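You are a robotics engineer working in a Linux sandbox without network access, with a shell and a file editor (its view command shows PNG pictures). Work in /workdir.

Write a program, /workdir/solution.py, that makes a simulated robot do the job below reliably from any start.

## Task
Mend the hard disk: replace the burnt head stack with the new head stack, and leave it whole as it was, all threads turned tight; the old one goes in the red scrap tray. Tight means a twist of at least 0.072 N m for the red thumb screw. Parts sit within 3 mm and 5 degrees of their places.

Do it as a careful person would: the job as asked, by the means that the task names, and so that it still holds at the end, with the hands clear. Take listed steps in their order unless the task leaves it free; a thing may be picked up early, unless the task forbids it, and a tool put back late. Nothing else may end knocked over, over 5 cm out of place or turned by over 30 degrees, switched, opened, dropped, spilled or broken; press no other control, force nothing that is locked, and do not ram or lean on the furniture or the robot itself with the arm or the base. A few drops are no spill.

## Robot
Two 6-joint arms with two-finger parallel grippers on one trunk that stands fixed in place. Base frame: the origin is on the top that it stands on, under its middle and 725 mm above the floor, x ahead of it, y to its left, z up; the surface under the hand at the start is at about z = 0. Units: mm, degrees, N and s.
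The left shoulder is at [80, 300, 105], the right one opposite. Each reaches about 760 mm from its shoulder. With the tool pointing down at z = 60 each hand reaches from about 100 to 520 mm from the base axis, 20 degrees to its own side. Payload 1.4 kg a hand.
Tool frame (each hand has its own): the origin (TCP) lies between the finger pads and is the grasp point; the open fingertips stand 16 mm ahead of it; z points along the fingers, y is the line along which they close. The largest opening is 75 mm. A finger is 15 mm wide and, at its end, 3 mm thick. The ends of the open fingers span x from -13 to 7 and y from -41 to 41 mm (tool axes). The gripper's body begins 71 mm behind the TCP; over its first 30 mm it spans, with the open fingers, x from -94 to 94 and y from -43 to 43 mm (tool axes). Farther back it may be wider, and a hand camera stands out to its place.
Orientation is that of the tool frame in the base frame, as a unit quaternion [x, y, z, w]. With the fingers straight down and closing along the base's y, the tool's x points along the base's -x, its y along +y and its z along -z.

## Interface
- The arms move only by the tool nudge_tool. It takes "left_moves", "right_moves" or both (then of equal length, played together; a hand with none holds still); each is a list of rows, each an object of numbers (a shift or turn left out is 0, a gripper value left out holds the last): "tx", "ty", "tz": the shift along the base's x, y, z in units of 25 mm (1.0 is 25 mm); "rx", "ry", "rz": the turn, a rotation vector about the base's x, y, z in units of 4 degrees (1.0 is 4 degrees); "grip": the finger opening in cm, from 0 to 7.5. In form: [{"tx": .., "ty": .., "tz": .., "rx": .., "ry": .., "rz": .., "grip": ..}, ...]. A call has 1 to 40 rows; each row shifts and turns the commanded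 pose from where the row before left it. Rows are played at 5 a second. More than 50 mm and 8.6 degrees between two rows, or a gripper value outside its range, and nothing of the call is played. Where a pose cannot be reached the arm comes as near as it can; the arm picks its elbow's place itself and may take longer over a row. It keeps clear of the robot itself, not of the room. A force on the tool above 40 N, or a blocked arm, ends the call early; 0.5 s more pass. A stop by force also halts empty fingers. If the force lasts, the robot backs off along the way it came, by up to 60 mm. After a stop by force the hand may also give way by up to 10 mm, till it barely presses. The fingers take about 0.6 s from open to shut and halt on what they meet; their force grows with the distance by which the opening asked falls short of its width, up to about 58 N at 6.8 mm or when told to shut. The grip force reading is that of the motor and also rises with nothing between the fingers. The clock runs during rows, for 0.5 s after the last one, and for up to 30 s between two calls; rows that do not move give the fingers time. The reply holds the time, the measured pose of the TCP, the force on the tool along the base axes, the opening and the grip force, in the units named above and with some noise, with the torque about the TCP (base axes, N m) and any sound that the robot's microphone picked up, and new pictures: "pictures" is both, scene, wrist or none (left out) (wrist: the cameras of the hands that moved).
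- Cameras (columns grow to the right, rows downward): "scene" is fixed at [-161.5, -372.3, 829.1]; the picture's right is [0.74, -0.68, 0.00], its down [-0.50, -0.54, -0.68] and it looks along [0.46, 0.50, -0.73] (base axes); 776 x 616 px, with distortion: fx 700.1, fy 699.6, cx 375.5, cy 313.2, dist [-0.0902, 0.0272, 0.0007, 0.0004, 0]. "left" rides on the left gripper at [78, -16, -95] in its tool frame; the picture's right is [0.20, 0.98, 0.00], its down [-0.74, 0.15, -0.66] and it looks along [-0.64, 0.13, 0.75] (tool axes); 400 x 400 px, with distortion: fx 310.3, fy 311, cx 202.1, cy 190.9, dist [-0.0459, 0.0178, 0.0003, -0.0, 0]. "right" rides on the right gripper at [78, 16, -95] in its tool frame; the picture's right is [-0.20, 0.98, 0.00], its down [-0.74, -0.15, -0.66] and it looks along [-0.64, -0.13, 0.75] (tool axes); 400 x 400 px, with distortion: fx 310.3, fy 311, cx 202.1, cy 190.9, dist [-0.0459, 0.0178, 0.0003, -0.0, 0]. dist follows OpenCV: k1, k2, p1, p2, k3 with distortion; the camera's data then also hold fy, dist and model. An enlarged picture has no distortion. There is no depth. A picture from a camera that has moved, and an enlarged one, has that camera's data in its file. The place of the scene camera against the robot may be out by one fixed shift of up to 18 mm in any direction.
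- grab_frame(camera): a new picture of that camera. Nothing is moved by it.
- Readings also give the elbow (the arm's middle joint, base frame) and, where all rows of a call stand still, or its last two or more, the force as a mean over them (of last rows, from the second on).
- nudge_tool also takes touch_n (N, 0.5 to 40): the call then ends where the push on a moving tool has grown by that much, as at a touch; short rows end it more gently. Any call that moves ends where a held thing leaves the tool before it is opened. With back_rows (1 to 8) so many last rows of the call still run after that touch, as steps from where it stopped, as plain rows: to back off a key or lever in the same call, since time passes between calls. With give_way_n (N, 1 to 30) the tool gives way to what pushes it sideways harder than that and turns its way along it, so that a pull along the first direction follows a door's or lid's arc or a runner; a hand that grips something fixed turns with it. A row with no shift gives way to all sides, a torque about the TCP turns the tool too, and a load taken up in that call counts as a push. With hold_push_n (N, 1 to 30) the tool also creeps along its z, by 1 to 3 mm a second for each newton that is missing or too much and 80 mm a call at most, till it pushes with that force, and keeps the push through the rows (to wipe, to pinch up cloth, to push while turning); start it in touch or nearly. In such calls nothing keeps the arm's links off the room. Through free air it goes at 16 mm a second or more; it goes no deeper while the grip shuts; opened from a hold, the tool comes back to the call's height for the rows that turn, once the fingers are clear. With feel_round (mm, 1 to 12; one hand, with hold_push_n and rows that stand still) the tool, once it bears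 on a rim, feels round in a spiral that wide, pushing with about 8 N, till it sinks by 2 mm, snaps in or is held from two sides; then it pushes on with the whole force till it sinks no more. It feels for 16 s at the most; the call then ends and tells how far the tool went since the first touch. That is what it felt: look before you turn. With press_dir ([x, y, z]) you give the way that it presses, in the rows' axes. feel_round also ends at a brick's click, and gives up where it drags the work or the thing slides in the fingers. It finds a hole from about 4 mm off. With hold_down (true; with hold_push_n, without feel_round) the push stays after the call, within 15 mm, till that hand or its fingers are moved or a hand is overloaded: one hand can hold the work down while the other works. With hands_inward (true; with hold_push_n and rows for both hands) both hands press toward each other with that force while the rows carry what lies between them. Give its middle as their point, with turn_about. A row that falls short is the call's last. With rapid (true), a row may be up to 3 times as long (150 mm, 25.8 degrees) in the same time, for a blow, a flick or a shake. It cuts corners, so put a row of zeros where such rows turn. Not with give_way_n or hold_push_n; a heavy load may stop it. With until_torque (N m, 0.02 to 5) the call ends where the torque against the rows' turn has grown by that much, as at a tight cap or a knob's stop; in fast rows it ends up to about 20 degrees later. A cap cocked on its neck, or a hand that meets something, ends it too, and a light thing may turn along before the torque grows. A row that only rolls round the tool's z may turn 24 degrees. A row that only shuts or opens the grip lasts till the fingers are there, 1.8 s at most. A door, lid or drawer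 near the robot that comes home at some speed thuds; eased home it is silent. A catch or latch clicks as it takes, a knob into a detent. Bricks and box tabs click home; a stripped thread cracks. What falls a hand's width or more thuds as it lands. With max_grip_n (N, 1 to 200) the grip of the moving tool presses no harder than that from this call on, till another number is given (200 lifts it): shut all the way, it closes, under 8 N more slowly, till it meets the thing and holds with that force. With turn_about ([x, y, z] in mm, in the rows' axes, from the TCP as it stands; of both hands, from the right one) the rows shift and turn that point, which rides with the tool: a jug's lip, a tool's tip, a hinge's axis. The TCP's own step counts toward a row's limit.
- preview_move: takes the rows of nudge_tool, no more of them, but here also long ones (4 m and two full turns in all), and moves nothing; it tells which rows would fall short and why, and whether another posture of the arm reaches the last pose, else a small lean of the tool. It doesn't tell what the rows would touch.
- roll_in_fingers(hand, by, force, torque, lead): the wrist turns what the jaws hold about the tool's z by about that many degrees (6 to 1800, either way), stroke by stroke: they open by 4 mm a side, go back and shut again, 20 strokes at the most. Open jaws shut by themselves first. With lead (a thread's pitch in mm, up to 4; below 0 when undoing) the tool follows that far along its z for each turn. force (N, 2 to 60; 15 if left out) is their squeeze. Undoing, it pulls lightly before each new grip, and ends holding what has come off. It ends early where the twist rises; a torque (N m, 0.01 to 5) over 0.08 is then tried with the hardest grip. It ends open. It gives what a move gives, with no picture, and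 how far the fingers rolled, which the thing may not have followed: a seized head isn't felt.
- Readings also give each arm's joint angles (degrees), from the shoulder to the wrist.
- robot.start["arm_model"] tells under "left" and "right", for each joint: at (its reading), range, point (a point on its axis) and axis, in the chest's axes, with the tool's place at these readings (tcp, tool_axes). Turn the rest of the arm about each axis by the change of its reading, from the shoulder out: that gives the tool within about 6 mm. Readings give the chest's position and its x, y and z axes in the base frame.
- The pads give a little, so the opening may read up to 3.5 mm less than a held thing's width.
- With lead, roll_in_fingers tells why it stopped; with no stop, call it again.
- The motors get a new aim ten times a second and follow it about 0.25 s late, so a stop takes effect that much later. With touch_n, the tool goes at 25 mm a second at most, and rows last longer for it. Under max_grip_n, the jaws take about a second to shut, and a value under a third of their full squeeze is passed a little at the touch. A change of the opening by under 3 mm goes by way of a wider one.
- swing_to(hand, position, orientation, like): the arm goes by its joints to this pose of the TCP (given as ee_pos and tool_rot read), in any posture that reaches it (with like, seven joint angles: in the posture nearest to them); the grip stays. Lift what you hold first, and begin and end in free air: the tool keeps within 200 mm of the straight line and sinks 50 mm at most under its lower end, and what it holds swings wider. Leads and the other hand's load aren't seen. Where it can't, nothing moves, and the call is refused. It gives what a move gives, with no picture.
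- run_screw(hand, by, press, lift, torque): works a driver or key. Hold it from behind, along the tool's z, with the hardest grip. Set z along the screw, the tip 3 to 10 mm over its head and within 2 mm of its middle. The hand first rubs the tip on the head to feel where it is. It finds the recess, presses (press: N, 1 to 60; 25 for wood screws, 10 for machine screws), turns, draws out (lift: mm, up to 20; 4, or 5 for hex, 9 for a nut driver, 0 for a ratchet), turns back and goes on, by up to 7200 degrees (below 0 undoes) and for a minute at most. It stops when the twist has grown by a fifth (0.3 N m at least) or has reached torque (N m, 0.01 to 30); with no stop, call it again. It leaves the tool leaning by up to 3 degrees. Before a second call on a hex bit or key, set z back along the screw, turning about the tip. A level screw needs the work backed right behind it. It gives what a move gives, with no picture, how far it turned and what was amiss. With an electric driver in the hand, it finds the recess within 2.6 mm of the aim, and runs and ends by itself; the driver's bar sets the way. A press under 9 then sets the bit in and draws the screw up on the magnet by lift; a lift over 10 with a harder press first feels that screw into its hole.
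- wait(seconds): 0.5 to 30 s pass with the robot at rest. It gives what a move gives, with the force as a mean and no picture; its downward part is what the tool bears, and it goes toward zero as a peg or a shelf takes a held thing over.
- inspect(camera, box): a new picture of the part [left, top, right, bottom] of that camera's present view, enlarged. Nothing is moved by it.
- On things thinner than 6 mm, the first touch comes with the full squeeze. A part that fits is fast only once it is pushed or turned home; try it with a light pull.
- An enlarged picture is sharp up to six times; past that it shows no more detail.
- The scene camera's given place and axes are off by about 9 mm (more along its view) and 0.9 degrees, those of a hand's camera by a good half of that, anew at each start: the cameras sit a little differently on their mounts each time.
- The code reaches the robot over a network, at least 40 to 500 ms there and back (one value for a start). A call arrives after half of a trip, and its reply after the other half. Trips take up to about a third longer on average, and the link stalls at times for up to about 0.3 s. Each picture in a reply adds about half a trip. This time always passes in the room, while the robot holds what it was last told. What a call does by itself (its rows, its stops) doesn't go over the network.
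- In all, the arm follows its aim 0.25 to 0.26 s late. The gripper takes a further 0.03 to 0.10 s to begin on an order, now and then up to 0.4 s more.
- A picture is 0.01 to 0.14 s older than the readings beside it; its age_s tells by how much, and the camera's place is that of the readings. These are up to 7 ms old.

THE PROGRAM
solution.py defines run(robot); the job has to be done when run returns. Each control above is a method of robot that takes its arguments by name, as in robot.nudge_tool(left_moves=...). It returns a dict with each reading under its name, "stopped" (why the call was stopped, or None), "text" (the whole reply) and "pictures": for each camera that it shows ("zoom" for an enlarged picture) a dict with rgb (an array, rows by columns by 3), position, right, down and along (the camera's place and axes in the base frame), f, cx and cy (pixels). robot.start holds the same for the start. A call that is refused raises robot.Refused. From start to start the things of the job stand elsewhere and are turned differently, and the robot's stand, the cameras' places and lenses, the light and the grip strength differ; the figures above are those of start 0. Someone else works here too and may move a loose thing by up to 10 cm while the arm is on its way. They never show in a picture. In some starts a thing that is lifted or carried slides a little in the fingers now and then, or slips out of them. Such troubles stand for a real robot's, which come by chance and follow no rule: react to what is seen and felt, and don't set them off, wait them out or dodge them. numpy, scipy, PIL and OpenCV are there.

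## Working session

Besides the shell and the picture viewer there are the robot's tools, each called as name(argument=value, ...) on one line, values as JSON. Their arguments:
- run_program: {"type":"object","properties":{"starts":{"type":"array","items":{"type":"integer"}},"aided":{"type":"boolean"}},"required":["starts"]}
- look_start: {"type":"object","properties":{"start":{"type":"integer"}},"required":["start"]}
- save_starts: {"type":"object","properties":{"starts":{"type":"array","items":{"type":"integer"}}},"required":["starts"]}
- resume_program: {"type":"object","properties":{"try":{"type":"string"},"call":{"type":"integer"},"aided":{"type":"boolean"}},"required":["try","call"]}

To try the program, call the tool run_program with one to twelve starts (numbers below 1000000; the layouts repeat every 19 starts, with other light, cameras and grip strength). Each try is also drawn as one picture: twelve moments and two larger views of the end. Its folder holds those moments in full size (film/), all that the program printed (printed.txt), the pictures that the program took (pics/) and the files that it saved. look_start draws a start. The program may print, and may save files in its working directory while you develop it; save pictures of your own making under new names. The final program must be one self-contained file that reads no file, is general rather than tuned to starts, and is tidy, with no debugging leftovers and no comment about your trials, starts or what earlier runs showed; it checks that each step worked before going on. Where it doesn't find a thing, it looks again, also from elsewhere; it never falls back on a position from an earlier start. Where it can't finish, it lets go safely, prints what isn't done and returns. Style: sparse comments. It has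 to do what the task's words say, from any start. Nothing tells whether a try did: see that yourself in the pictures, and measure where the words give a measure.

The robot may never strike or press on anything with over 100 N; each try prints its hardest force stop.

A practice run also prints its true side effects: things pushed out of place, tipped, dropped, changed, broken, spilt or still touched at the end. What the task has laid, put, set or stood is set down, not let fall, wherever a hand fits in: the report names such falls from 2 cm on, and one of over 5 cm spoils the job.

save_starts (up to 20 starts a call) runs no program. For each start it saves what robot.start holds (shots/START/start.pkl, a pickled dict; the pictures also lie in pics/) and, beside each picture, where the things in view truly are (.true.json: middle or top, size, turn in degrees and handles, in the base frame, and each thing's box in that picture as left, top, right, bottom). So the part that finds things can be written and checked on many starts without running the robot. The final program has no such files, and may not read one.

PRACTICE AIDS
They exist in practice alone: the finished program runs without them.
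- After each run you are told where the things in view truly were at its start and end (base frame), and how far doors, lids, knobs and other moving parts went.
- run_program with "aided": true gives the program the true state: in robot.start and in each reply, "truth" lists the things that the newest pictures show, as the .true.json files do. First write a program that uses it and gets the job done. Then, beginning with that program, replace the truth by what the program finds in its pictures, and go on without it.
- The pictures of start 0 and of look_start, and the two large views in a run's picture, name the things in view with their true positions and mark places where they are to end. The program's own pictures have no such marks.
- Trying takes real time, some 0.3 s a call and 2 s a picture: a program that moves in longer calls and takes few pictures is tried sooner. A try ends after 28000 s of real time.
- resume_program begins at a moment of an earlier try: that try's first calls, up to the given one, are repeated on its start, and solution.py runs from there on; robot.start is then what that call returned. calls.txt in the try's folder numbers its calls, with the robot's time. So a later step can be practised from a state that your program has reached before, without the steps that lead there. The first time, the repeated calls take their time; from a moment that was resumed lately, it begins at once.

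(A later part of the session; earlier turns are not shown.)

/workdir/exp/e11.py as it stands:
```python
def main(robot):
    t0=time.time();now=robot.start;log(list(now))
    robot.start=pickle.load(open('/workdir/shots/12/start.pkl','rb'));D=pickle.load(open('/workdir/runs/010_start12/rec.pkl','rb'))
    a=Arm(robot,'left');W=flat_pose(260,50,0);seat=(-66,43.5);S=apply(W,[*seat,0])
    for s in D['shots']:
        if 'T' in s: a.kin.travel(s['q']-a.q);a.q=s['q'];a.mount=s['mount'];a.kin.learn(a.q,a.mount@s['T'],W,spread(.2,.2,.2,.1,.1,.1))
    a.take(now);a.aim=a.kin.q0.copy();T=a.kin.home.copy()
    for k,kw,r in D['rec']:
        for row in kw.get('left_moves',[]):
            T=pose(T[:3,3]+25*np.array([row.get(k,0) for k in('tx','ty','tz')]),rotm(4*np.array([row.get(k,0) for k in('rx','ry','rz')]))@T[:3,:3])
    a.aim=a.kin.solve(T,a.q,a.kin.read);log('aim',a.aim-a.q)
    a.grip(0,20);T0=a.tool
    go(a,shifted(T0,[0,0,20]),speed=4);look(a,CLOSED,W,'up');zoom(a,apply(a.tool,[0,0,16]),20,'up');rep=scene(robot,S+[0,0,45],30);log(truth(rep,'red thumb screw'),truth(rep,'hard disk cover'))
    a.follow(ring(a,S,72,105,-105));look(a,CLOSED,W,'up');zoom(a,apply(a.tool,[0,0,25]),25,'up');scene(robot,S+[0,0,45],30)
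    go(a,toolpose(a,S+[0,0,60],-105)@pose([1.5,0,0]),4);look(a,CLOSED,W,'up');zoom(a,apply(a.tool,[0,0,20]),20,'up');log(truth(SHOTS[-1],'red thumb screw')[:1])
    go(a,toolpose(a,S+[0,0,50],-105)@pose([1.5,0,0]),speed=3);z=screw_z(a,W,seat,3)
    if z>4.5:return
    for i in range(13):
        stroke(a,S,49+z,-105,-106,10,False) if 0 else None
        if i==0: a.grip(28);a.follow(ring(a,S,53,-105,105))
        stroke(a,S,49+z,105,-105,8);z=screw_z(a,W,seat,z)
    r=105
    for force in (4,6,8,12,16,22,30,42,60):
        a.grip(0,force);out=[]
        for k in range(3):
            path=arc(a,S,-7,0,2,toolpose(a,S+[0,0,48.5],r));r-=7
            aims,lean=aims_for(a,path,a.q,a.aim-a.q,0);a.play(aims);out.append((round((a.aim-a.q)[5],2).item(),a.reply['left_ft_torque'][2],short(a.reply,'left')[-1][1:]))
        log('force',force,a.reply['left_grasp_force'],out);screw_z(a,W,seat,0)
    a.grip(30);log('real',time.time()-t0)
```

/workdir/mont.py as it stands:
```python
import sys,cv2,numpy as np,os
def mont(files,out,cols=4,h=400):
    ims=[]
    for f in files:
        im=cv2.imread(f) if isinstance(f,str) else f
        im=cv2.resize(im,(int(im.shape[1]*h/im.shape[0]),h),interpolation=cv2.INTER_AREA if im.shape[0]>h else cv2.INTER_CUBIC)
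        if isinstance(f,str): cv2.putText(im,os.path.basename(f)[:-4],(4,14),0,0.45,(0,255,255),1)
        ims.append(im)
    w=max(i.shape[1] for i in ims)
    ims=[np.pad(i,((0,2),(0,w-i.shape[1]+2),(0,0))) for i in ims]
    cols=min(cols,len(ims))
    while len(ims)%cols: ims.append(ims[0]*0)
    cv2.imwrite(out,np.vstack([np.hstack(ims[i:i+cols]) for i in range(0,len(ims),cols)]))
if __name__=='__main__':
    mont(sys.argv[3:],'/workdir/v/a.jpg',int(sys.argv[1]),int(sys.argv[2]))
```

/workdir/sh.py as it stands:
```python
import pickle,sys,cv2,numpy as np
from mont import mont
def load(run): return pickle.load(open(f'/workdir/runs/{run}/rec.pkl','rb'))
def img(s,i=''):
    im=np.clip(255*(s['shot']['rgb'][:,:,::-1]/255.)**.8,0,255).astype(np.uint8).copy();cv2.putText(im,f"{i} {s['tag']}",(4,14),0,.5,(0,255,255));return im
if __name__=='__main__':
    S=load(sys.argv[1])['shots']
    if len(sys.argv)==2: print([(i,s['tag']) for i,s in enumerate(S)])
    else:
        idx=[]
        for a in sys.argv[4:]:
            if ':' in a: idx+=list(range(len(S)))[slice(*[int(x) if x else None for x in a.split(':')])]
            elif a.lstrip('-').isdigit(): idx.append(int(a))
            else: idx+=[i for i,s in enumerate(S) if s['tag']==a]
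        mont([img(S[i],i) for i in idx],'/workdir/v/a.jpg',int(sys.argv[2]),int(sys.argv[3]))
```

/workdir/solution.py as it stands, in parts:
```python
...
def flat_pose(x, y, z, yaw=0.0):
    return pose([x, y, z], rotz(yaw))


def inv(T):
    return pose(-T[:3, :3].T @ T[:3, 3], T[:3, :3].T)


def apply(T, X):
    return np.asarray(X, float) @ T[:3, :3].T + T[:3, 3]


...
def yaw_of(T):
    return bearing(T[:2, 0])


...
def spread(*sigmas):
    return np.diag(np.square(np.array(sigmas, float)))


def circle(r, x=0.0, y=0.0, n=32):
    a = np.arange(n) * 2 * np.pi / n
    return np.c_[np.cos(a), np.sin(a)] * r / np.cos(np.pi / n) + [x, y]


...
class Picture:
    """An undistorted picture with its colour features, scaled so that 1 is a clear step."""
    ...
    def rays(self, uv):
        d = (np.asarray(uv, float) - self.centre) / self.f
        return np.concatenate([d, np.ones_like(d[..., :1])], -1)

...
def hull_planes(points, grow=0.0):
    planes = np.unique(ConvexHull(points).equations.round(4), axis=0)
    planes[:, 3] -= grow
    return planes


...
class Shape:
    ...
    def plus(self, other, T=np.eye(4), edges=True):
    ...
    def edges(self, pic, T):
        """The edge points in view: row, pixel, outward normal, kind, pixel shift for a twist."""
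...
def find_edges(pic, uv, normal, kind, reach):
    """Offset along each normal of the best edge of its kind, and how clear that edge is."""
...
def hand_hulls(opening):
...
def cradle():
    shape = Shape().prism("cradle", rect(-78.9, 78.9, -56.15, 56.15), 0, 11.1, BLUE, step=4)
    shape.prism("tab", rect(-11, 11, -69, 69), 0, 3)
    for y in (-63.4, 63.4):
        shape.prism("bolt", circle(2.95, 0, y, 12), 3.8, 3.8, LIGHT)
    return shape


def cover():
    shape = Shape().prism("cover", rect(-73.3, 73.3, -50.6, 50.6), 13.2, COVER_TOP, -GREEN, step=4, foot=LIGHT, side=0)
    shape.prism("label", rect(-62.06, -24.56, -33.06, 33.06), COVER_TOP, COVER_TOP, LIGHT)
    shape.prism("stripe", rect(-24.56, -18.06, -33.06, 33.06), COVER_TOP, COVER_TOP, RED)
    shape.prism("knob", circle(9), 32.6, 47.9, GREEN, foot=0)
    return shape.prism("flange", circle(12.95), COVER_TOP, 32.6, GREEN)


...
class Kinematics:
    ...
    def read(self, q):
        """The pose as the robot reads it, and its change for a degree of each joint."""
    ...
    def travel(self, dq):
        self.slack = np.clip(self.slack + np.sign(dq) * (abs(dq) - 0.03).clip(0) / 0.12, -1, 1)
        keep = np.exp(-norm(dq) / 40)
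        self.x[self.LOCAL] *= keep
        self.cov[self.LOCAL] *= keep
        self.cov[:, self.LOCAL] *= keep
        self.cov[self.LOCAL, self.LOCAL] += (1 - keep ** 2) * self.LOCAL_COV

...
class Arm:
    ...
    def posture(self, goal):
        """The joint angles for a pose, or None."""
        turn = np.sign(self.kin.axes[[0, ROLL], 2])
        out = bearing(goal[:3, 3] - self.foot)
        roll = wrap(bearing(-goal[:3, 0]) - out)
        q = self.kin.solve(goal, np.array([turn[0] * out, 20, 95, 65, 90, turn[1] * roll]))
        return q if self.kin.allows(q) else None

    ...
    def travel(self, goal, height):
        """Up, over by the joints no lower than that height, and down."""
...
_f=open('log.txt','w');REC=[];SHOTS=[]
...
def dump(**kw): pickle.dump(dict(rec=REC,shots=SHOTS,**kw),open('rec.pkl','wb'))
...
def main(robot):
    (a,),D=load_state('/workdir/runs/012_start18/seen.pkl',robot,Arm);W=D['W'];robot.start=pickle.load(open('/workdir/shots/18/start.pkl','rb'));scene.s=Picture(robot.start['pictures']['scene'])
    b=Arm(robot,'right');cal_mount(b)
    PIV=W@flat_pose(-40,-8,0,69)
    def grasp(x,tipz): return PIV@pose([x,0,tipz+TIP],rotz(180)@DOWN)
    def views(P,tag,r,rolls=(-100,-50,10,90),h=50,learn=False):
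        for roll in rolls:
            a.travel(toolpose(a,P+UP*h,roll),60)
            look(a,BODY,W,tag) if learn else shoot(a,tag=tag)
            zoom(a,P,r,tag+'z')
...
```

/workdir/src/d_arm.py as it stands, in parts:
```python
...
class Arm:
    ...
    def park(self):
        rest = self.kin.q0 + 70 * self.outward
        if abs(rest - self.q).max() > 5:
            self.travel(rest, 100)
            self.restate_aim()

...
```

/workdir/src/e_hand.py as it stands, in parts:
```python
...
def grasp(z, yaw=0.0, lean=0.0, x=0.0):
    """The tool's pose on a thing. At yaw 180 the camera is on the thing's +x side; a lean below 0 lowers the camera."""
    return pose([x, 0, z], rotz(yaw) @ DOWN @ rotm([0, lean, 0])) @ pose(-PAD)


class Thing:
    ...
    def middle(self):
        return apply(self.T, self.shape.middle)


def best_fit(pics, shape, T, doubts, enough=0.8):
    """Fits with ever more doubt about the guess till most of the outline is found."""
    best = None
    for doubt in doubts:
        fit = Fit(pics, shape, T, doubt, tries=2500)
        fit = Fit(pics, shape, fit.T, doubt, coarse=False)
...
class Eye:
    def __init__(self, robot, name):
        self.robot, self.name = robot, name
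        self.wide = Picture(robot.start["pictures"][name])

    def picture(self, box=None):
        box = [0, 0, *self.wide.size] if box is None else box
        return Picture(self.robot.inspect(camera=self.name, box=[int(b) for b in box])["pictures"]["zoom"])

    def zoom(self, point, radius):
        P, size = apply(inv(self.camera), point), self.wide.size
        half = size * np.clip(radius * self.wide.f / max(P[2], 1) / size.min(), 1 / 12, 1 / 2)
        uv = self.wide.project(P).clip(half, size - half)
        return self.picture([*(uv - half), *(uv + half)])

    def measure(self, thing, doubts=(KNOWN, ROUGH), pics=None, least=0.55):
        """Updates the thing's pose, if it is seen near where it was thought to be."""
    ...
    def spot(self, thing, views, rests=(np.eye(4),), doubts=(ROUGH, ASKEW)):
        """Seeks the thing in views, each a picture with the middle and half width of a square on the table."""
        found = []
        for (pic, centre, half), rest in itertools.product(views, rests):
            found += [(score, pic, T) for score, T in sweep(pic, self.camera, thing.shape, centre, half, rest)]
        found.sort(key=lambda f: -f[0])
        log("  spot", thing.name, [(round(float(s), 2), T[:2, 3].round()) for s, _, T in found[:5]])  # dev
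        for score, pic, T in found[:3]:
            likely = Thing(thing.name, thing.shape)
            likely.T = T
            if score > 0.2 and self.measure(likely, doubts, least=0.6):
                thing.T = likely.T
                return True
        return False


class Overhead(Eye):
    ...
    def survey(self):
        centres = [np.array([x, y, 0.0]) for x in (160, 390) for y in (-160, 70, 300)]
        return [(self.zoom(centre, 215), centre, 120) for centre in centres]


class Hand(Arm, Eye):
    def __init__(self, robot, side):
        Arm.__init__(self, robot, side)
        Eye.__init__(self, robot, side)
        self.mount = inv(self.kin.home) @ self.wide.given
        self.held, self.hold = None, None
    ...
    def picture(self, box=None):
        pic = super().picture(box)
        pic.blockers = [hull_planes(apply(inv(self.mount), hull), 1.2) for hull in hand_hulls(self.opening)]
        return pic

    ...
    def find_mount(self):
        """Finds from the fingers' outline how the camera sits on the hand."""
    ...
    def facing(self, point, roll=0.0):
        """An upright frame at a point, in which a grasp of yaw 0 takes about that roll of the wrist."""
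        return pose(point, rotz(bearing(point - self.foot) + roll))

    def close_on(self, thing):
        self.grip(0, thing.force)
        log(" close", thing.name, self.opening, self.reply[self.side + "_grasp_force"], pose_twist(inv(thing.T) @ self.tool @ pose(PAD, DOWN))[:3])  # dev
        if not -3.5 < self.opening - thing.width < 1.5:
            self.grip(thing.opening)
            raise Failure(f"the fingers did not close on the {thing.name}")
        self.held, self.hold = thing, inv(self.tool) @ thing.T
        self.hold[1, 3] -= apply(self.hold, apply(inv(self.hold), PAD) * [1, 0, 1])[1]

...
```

View /workdir/start0/pics/000_scene.png

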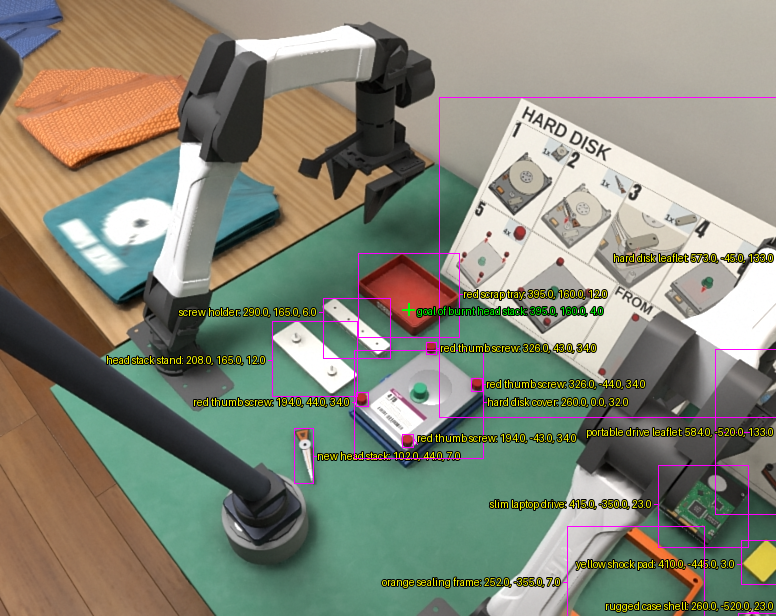

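```bash
cd /workdir && python3 sh.py 020_start18; cat runs/020_start18/log.txt | cut -c1-220 | head -70
```

```text
[(0, ''), (1, ''), (2, 'right'), (3, 'right'), (4, 'right'), (5, ''), (6, ''), (7, 'at'), (8, 'grip'), (9, 'gripz'), (10, 'right'), (11, 'right'), (12, 'right'), (13, 'side'), (14, 'scene both'), (15, 'liftz'), (16, 'liftz'), (17, 'liftz'), (18, 'liftz'), (19, 'liftz'), (20, 'liftz'), (21, 'side'), (22, 'liftz'), (23, 'side'), (24, 'side'), (25, 'carry'), (26, 'carryz'), (27, 'top magnet'), (28, 'top magnetz'), (29, 'top magnet'), (30, 'top magnetz'), (31, 'top magnet'), (32, 'top magnetz'), (33, 'nomag'), (34, 'nomagz'), (35, 'nomag'), (36, 'nomagz'), (37, 'nomag'), (38, 'nomagz'), (39, ''), (40, ''), (41, 'at'), (42, 'grip'), (43, 'gripz'), (44, 'lift'), (45, 'liftz'), (46, 'lift'), (47, 'liftz'), (48, 'lift'), (49, 'liftz'), (50, 'carry'), (51, 'carryz'), (52, 'burnt head stack'), (53, 'burnt head stackz'), (54, 'burnt head stack'), (55, 'burnt head stackz'), (56, 'burnt head stack'), (57, 'burnt head stackz'), (58, 'empty'), (59, 'emptyz'), (60, 'empty'), (61, 'emptyz'), (62, 'empty'), (63, 'emptyz'), (64, 'empty'), (65, 'emptyz'), (66, 'empty'), (67, 'emptyz'), (68, 'scene empty'), (69, 'scene magnet')]
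mount [-1.38 -0.56 -0.47  0.01 -0.07 -0.27] 0.95
look right 0.9 522 miss [ 1.08 -9.99 -4.47 -1.17  2.32 -2.16] tcp [-4.34  7.49  3.54]
look right 0.85 311 miss [-0.5   0.95 -0.26 -0.81  0.13  0.12] tcp [ 0.26 -2.21 -0.04]
look right 0.85 459 miss [-0.01 -0.31 -0.7  -0.07 -0.04 -0.05] tcp [0.18 0.17 0.61]
look  0.85 204 miss [-0.84  0.23 -0.19  0.    0.51 -0.22] tcp [ 0.36 -0.4  -0.2 ]
look  0.77 254 miss [-0.14 -0.14  0.2  -0.07  0.06 -0.08] tcp [ 0.11  0.02 -0.28]
 settle [ 0.    5.36  0.   -0.93 -1.   -0.08] [-0.41 -0.82 -0.31  1.31  0.96  0.77]
 settle [ 0.    5.29  0.   -0.87  0.37 -0.14] [-0.53 -0.64 -0.31  1.31  0.96  0.77]
 settle [ 0.    5.2   0.   -0.71  0.26 -0.15] [-0.65 -0.64 -0.31  1.31  1.03  0.77]
 settle [ 0.    5.4   0.   -0.27  0.27 -0.15] [-0.69 -0.64 -0.31  1.31  1.03  0.77]
look at 0.79 285 miss [ 0.49 -0.11 -0.1  -0.03 -0.05 -0.04] tcp [-0.45  0.06  0.13]
 settle [ 0.   -1.89  0.    0.99 -0.41 -0.13] [-0.66 -0.64 -0.31  1.31  1.13  0.83]
 settle [ 0.   -1.67  0.   -2.91 -0.88 -0.2 ] [-0.66 -0.64 -0.31  1.07  1.13  0.83]
 settle [ 0.    1.85  0.    0.05  0.41 -0.18] [-0.62 -0.52 -0.31  1.07  1.13  0.83]
 settle [ 0.   -2.28  0.   -0.05  0.36 -0.19] [-0.62 -0.52 -0.31  1.07  1.13  0.83]
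 settle [ 0.   -0.06  0.   -0.25  0.05 -0.24] [-0.62 -0.52 -0.31  1.07  1.13  0.83]
top magnet 40.8 [ 0.12  0.03  0.04  0.52 -0.66 -0.57]
look grip 0.77 270 miss [-0.11  0.49 -0.15  0.14  0.03  0.09] tcp [ 0.06 -0.34  0.18]
look right 0.68 316 miss [-0.88  0.59  0.16  0.    0.24  0.09] tcp [ 0.64 -0.53 -0.35]
look right 0.68 313 miss [ 0.16  0.15  0.13 -0.07 -0.02 -0.03] tcp [-0.12 -0.2  -0.18]
press [-0.41  0.55  0.86 -0.35  0.08 -0.06] [-0.4, 0.3, 0.1]
pressed [ 0.46  4.42  3.33 10.76  7.68 -2.61] [ 0.3  -1.98 -5.03] [-0.6, -1.6, 15.0]
look right 0.66 304 miss [ 0.4  -3.85 -5.69 -1.36 -0.32 -0.15] tcp [-0.11  3.09  4.72]
[ 0.   -0.18 -0.19 -0.18 -0.24  0.01]
2 [ 0.13 -0.05  0.09] ([-0.4, -2.0, -0.9], [0.09, -0.06, 0.04], 40.8, 46.4, 697.5, ["left joints allow a turn about the tool's z of: [50.0, -200.0]"])
[('top magnet', [213.0, 74.0, 23.0], -90.0, 0), ('hard disk body', [260.0, 100.0, 17.0], -90.0, 0)]
3.5 [ 0.17 -0.2   0.24] ([-1.0, -0.6, -1.9], [0.02, -0.06, -0.01], 40.8, 47.6, 699.1, ["left joints allow a turn about the tool's z of: [50.0, -200.0]"])
[('top magnet', [213.0, 74.0, 23.0], -90.0, 0), ('hard disk body', [260.0, 100.0, 17.0], -90.0, 0)]
5 [ 0.08 -0.45  0.62] ([0.5, -1.7, -2.8], [0.03, 0.01, 0.04], 40.8, 47.7, 700.6, ["left joints allow a turn about the tool's z of: [50.0, -200.0]"])
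[('top magnet', [213.0, 74.0, 23.0], -90.0, 0), ('hard disk body', [260.0, 100.0, 17.0], -90.0, 0)]
6.5 [ 0.11 -0.55  0.69] ([-2.5, 0.5, -6.0], [0.05, -0.01, 0.01], 40.8, 46.9, 702.2, ["left joints allow a turn about the tool's z of: [50.0, -200.0]"])
[('top magnet', [213.0, 74.0, 23.0], -90.0, 0), ('hard disk body', [260.0, 100.0, 17.0], -90.0, 0)]
8 [-0.07 -0.75  0.78] ([-2.2, 0.6, -6.5], [0.03, -0.01, 0.01], 40.8, 47.2, 703.8, ["left joints allow a turn about the tool's z of: [50.0, -200.0]"])
[('top magnet', [213.0, 74.0, 23.0], -90.0, 0), ('hard disk body', [260.0, 100.0, 17.0], -90.0, 0)]
10 [ 4.22 -9.15 10.45] ([-0.6, -0.6, -2.8], [0.15, 0.0, 0.04], 40.8, 47.0, 705.4, ["left joints allow a turn about the tool's z of: [50.0, -200.0]", 'heard: pop'])
[('top magnet', [218.0, 64.0, 34.0], -90.0, 3), ('hard disk body', [260.0, 100.0, 17.0], -90.0, 0)]
[('top magnet', [212.0, 75.0, 36.0], -90.0, 0), ('hard disk body', [260.0, 100.0, 17.0], -90.0, 0)]
CHECKPOINT lifted 57
[('top magnet', [321.0, -8.0, 30.0], -90.0, 1)]
down [ 1.84 -0.24  0.42]
[('top magnet', [323.0, -10.0, 5.0], -90.0, 0)]
look nomag 0.87 372 miss [ 0.42  0.87 -0.04 -0.26  0.34  0.14] tcp [-0.82 -1.05 -0.29]
look nomag 0.89 457 miss [ 0.24 -0.2   0.15 -0.26 -0.   -0.2 ] tcp [-0.19 -0.23 -0.22]
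look nomag 0.89 484 miss [0.22 0.42 0.14 0.02 0.07 0.1 ] tcp [-0.33 -0.33 -0.18]
CHECKPOINT nomag 82
look  0.95 382 miss [-0.5  -0.52 -0.1  -0.22  0.21 -0.24] tcp [ 0.31  0.13 -0.08]
look  0.94 360 miss [ 0.25  0.64 -0.16 -0.07  0.12  0.03] tcp [-0.35 -0.68  0.07]
 settle [ 0.    5.25  0.   -0.08 -1.63 -0.17] [-0.39 -0.6  -0.31  1.05  1.11  0.6 ]
 settle [ 0.    5.32  0.   -0.09 -0.09 -0.3 ] [-0.39 -0.42 -0.31  1.05  1.11  0.6 ]
look at 0.95 357 miss [ 0.65  0.45 -0.11 -0.14  0.02  0.13] tcp [-0.69 -0.46  0.07]
 settle [ 0.    3.74  0.    0.71 -0.24 -0.18] [-0.49 -0.42 -0.31  1.05  1.18  0.62]
 settle [ 0.    3.61  0.    0.47 -0.35 -0.2 ] [-0.49 -0.42 -0.31  1.07  1.18  0.62]
 settle [ 0.    3.68  0.    0.72 -0.33 -0.2 ] [-0.49 -0.42 -0.31  1.07  1.18  0.62]
 settle [ 0.    3.58  0.    0.73 -0.41 -0.21] [-0.49 -0.42 -0.31  1.    1.18  0.62]
 settle [ 0.    3.6   0.    0.86 -0.52 -0.23] [-0.49 -0.42 -0.31  0.79  1.18  0.62]
 settle [ 0.    3.66  0.    0.78 -0.33 -0.24] [-0.49 -0.46 -0.31  0.67  1.18  0.62]
 settle [ 0.    3.7   0.    0.91 -0.46 -0.23] [-0.49 -0.46 -0.31  0.54  1.18  0.62]
burnt head stack 13.8 [-0.78  1.41 -3.67  1.97  0.93 -0.43]
look grip 0.94 359 miss [ 0.58  0.1  -0.06 -0.05  0.01  0.13] tcp [-0.62 -0.04  0.04]
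3 [ 0.01 -0.16  2.95] [0.1, -0.7, 0.4]
look lift 0.94 358 miss [-0.05  0.03  0.23 -0.01  0.04  0.05] tcp [ 0.01  0.   -0.26]
[('burnt head stack', [221.0, 102.0, 24.0], -91.0, 1), ('hard disk body', [260.0, 100.0, 17.0], -90.0, 0)]
8 [ 0.18 -0.46  5.89] [-0.3, -1.0, -0.8]
look lift 0.92 352 miss [ 0.07 -0.16  0.23  0.01  0.05 -0.03] tcp [-0.11  0.15 -0.27]
[('burnt head stack', [221.0, 102.0, 27.0], -91.0, 1), ('hard disk body', [260.0, 100.0, 17.0], -90.0, 0)]
18 [ 2.3  -3.45 17.91] [-0.4, -0.9, 1.0]
look lift 0.94 366 miss [ 0.23  0.32  0.32  0.12 -0.02 -0.08] tcp [-0.19 -0.25 -0.27]
[('burnt head stack', [223.0, 99.0, 39.0], -91.0, 1), ('hard disk body', [260.0, 100.0, 17.0], -90.0, 0)]
[('burnt head stack', [398.0, 254.0, 23.0], -91.0, 1)]
down [ 4.84 -0.71  3.38]
```

```bash
cd /workdir && python3 mont.py 5 308 $(for n in $(seq 0 18); do echo shots/$n/pics/000_scene.png; done) && cp v/a.jpg v/layouts.jpg
```

```text
(no output)
```

View /workdir/v/layouts.jpg

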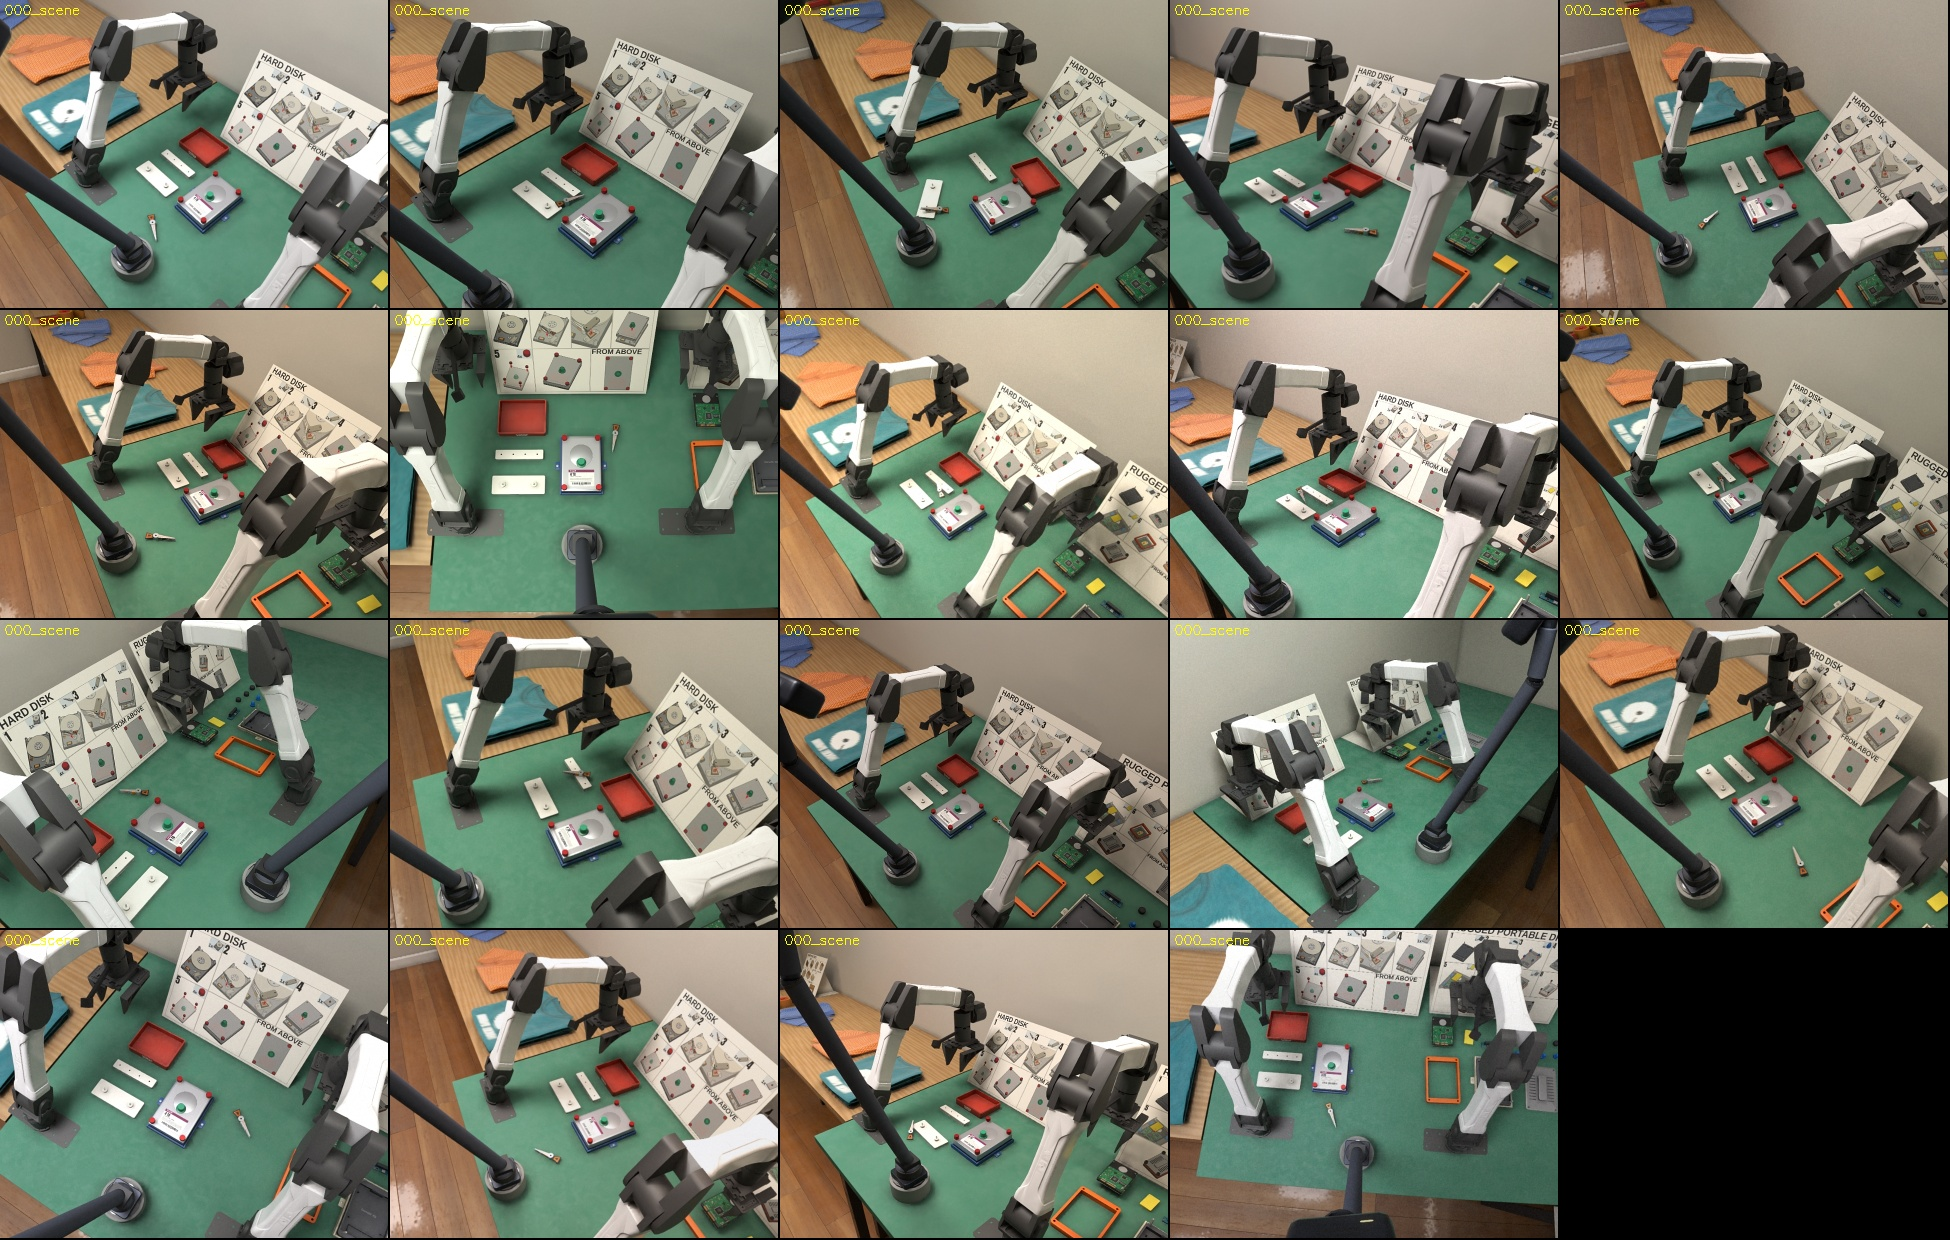

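```bash
cd /workdir && python3 sh.py 020_start18 5 380 2 5 7 9 13 14 26 28 33 34 39 41 43 48 49 51 53 61 63 68
```

```text
(no output)
```

View /workdir/v/a.jpg

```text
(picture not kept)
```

```bash
cd /workdir && df -h . | tail -1; du -sh runs; ls runs/020_start18/pics | head -5; cat runs/020_start18/pics/$(ls runs/020_start18/pics | grep json | sed -n 3p) | head -c 700; echo; head -5 runs/020_start18/calls.txt; tail -2 runs/020_start18/calls.txt
cat > dev.py <<'EOF'


import pickle,traceback,time,os
np.set_printoptions(precision=2,suppress=True,linewidth=220)
DEV=dict(resume=None,stop=None,only=None);REC=[];SHOTS=[];FITS=[];_f=[]
def log(*a):
    if not _f:_f.append(open('log.txt','w'))
    print(*[round(float(x),2) if isinstance(x,(float,np.floating)) else x for x in a],f'#{len(SHOTS)-1}',file=_f[0],flush=True)
class Rec:
    def __init__(s,r): s.r=r;s.start=r.start;s.Refused=r.Refused;s.last=r.start
    def __getattr__(s,k):
        fn=getattr(s.r,k)
        def call(**kw):
            t=time.time();out=fn(**kw);REC.append((k,kw,{**{a:b for a,b in out.items() if a!='pictures'},'real':time.time()-t}));s.last=out
            if k=='inspect':
                z=out['pictures']['zoom'];SHOTS.append(dict(side=kw['camera'],shot={a:b for a,b in z.items() if a!='rgb'},jpg=cv2.imencode('.jpg',np.asarray(z['rgb'],np.uint8)[:,:,::-1],[1,96,cv2.IMWRITE_JPEG_SAMPLING_FACTOR,cv2.IMWRITE_JPEG_SAMPLING_FACTOR_444])[1],truth=out.get('truth'),call=len(REC),tag=''))
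            for l in out['text'].split('\n'):
                if l.startswith('heard'):log('   ***',l)
            if out.get('stopped'):log('   *** stopped',out['stopped'])
            return out
        return call
def truth(name,rep=None): return [o for o in ((rep or SHOTS[-1]).get('truth') or []) if o['name']==name and 'centre' in o]
def note_pic(eye,pic):
    pic.n=len(SHOTS)-1;SHOTS[-1].update(cam=eye.camera,**{k:getattr(eye,k) for k in('mount','opening','q','hold') if hasattr(eye,k)},held=getattr(getattr(eye,'held',None),'name',None))
def note_fit(fit,pics,T):
    p=pics[0];keep,uv,n,kind,_=fit.shape.edges(p,fit.T);ok=np.zeros(0,bool)
    if len(keep): off,sc=find_edges(p,uv,n,kind,3);ok=(sc>.2)&(abs(off)<1.5)
    FITS.append(dict(n=p.n,names=sorted(set(fit.shape.names)),guess=T,T=fit.T,uv=uv.astype(np.float32),ok=ok,quality=fit.quality))
def state_of(job):
    def plain(v):
        if isinstance(v,Thing): return ('THING',v.name)
        if isinstance(v,Kinematics): return ('KIN',v.__dict__)
        return v
    def ok(v): return not isinstance(v,(Shape,Picture,Rec,Eye)) and not callable(v) and not (isinstance(v,(list,tuple)) and any(isinstance(x,(Thing,Eye)) for x in v))
    S={n:{k:plain(v) for k,v in o.__dict__.items() if ok(v)} for n,o in dict(job=job,left=job.left,right=job.right,scene=job.scene).items()}
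    S['things']={t.name:{k:v for k,v in t.__dict__.items() if k in('T','seated','lost')} for t in things_of(job)};return S
def things_of(job): return list({t.name:t for v in job.__dict__.values() for t in (v if isinstance(v,(list,tuple)) else [v]) if isinstance(t,Thing)}.values())
def restore(job,S):
    T={t.name:t for t in things_of(job)}
    for n,o in dict(job=job,left=job.left,right=job.right,scene=job.scene).items():
        for k,v in S[n].items():
            if isinstance(v,tuple) and len(v)==2 and isinstance(v[0],str) and v[0]=='KIN': o.kin.__dict__.update(v[1])
            else: setattr(o,k,T[v[1]] if isinstance(v,tuple) and len(v)==2 and isinstance(v[0],str) and v[0]=='THING' else v)
    for k,v in S['things'].items():
        if k in T:T[k].__dict__.update(v)
class Halt(BaseException): pass
def checkpoint(job,i,name):
    if i<DEV.get('first',0): return False
    log('STEP',i,name,'calls',DEV.get('calls',0)+len(REC),'clock',job.left.robot.last.get('clock'))
    pickle.dump(dict(state=state_of(job),calls=DEV.get('calls',0)+len(REC)),open(f'ck{i}.pkl','wb'))
    if DEV['stop'] is not None and i>=DEV['stop']: raise Halt
    return DEV['only'] is None or i in DEV['only']
def main(job): job.work()
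def run(robot):
    robot=Rec(robot)
    try:
        if DEV['resume']:
            d,i=DEV['resume'];robot.start=pickle.load(open(f'/workdir/runs/{d}/start.pkl','rb'))
        pickle.dump(robot.start,open('start.pkl','wb'));job=Job(robot)
        if DEV['resume']:
            C=pickle.load(open(f'/workdir/runs/{d}/ck{i}.pkl','rb'));restore(job,C['state']);DEV.update(first=i,calls=C['calls'])
        main(job)
    except Halt: pass
    except Exception: log(traceback.format_exc());print('EXC',traceback.format_exc()[-300:])
    log('END clock',robot.last.get('clock'),'cpu',time.process_time())
    pickle.dump(dict(rec=REC,shots=SHOTS,fits=FITS),open('rec.pkl','wb'))
EOF
cat > build.sh <<'EOF'
#!/bin/bash
# usage: build.sh [exp/x.py ...]   (dev build);  build.sh final
cd /workdir
if [ "$1" = final ]; then cat src/[a-z]_*.py | grep -v '# dev$' > solution.py; else cat src/[a-z]_*.py dev.py "$@" > solution.py; fi
python3 -m py_compile solution.py
EOF
cat > sh.py <<'EOF'
import pickle,sys,cv2,glob,numpy as np
from mont import mont
def folder(run):
    if '_' not in run: a,b=run.split('.');run=f'{int(a):03d}_start{b}'
    return f'/workdir/runs/{run}'
def load(run): return pickle.load(open(folder(run)+'/rec.pkl','rb'))
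def rgb_of(s): return cv2.imdecode(s['jpg'],1)[:,:,::-1] if 'jpg' in s else s['shot']['rgb']
def img(s,i='',fits=(),k=2):
    im=np.clip(255*(rgb_of(s)[:,:,::-1]/255.)**.8,0,255).astype(np.uint8);im=cv2.resize(im,None,fx=k,fy=k,interpolation=cv2.INTER_CUBIC);t=''
    for f in fits:
        t+=f" {f['quality']:.2f}"
        for p,o in zip(f['uv'],f['ok']): cv2.circle(im,tuple(int(round(a)) for a in ((p+.5)*k-.5)*16),26,(0,255,255) if o else (255,0,255),-1,cv2.LINE_AA,4)
    cv2.putText(im,f"{i} {s['tag']}{t}",(4,30),0,1.1,(0,0,0),5);cv2.putText(im,f"{i} {s['tag']}{t}",(4,30),0,1.1,(0,255,255),2);return im
if __name__=='__main__':
    # sh.py cols h  RUN.START idx... [RUN.START idx...]  (suffix p = plain)
    out=[]
    for a in sys.argv[3:]:
        if '.' in a or '_' in a: D=load(a);S=D['shots'];r=a.split('.')[-1];continue
        plain=a.endswith('p');a=a.rstrip('p')
        idx=list(range(len(S)))[slice(*[int(x) if x else None for x in a.split(':')])] if ':' in a else [int(a)%len(S)]
        out+=[img(S[i],f'{r}#{i}',[f for f in D.get('fits',[]) if f['n']==i and not plain]) for i in idx]
    mont(out,'/workdir/v/a.jpg',int(sys.argv[1]),int(sys.argv[2]))
EOF
cat > exp/off.py <<'EOF'
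import sys,pickle,time,glob; sys.path[:0]=['exp','.']
for f in sorted(glob.glob('src/[a-z]_*.py'))+['dbg.py','dev.py']: exec(compile(open(f).read(),f,'exec'))
from mont import mont
from sh import load,img,rgb_of,folder
def log(*a): pass
def note_fit(*a): pass
def pic_of(s):
    p=Picture({**s['shot'],'rgb':rgb_of(s)})
    if 'mount' in s:p.blockers=[hull_planes(apply(inv(s['mount']),h),1.2) for h in hand_hulls(s['opening'])]
    return p
def back(p,T,uv,z):
    C=inv(T);d=C[:3,:3]@p.rays(uv);return C[:3,3]+d*(z-C[2,3])/d[2]
class Dummy: pass
def job_of(run,i):
    r=Dummy();r.start=pickle.load(open(folder(run)+'/start.pkl','rb'));j=Job(r);restore(j,pickle.load(open(folder(run)+f'/ck{i}.pkl','rb'))['state']);return j
EOF
python3 - <<'EOF'
import re
p='/workdir/src/e_hand.py';s=open(p).read()
s=s.replace('''        return Picture(self.robot.inspect(camera=self.name, box=[int(b) for b in box])["pictures"]["zoom"])
''','''        pic = Picture(self.robot.inspect(camera=self.name, box=[int(b) for b in box])["pictures"]["zoom"])
        note_pic(self, pic)  # dev
        return pic
''')
s=s.replace('''        return [(self.zoom(centre, 215), centre, 120) for centre in centres]
''','''        return [(self.zoom(centre, 215), centre, 120) for centre in centres]

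    def sight(self, landmark):
        """Corrects the camera's place by a look at a thing whose place is known."""
        seen = landmark.copy()
        if self.spot(seen, [(self.zoom(seen.middle, 170), seen.middle, 70)], doubts=[spread(8, 8, 8, 1, 1, 2)]):
            self.camera = landmark.T @ inv(seen.T) @ self.camera
''')
s=s.replace('''        return apply(self.T, self.shape.middle)

''','''        return apply(self.T, self.shape.middle)

    def copy(self, T=None):
        twin = Thing(self.name, self.shape)
        twin.T = self.T if T is None else T
        return twin

''',1)
s=s.replace('''            likely = Thing(thing.name, thing.shape)
            likely.T = T
''','''            likely = thing.copy(T)
''')
s=s.replace('''    def close_on(self''','''    def view_of(self, point, roll=0.0, height=85.0):
        """A pose over the point from which the camera sees it, or None."""
        poses = (self.facing([*point[:2], 0], roll) @ grasp(height, lean=lean) for lean in (0, -12, 12, -24, -36))
        return next((T for T in poses if self.posture(T, 6) is not None), None)

    def close_on(self''')
open(p,'w').write(s)
EOF
cat > src/f_job.py <<'EOF'
class Job:
    def __init__(self, robot):
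        self.left, self.right, self.scene = Hand(robot, "left"), Hand(robot, "right"), Overhead(robot)
        self.disk = Thing("disk", cradle().plus(cover(), COVER_SEAT))
EOF
cat > exp/g1.py <<'EOF'
def main(job):
    a,b,sc,disk=job.left,job.right,job.scene,job.disk
    for h in (a,b): h.find_mount();h.park()
    sc.picture();SHOTS[-1]['tag']='whole';whole=SHOTS[-1]
    views=sc.survey()
    for s in SHOTS[-6:]:s['tag']='tile'
    sc.spot(disk,views);log(disk.T[:3,3],yaw_of(disk.T),truth('hard disk cover',whole));yaw=yaw_of(disk.T);disk.T=flat_pose(*disk.T[:2,3],0,yaw)
    a.travel(a.view_of(disk.middle,0,100),100);p=a.picture();SHOTS[-1]['tag']='first'
    a.measure(disk,(spread(15,15,6,3,3,4),spread(30,30,8,4,4,5),spread(40,40,8,4,4,5)),[p]);disk.T=flat_pose(*disk.T[:2,3],0,yaw);log(disk.T[:3,3])
    for roll in (0,70,-70): a.travel(a.view_of(disk.middle,roll));a.sight(disk)
    log('base',a.kin.x[a.kin.BASE]);done=False
    for h in (a,b):
        if h is b:
            a.park();sc.sight(disk)
            for roll in (0,60,-60):
                T=b.view_of(disk.middle,roll)
                if T is not None:b.travel(T);b.sight(disk)
        for name,rolls,r in (('new head stack',(0,100,-100),55),('screw holder',(0,),80),('head stack stand',(0,90),90),('red scrap tray',(0,),95))[:4 if h is a else 1]:
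            o=truth(name,whole) or truth(name,job.left.robot.start)
            if not o: log('no truth',name);continue
            c=np.array(o[0]['centre']);P=apply(disk.T,c-[*truth('hard disk cover',whole)[0]['centre'][:2],0])
            for roll in rolls:
                T=h.view_of(P,roll,65)
                if T is None: log('unreachable',h.side,name,roll);continue
                h.travel(T);h.zoom(P,r);SHOTS[-1].update(tag=name,P=P)
    b.park();checkpoint(job,1,'end')
EOF
./build.sh exp/g1.py
```

```text
/dev/vda        252G  2.3G   79G   3% /
735M	runs
309_zoom.json
309_zoom.png
310_zoom.json
310_zoom.png
313_zoom.json
{"position": [194.3, -6.3, 182.7], "right": [-0.7816, 0.6228, 0.0337], "down": [0.41, 0.4725, 0.7801], "along": [0.47, 0.6236, -0.6246], "f": 302.0, "cx": 202.0, "cy": 190.9, "age_s": 0.032}
1 0.2 s inspect
2 0.4 s inspect
3 4.2 s nudge_tool
4 4.4 s inspect
5 7.2 s nudge_tool
406 838.1 s inspect
407 839.3 s nudge_tool
```

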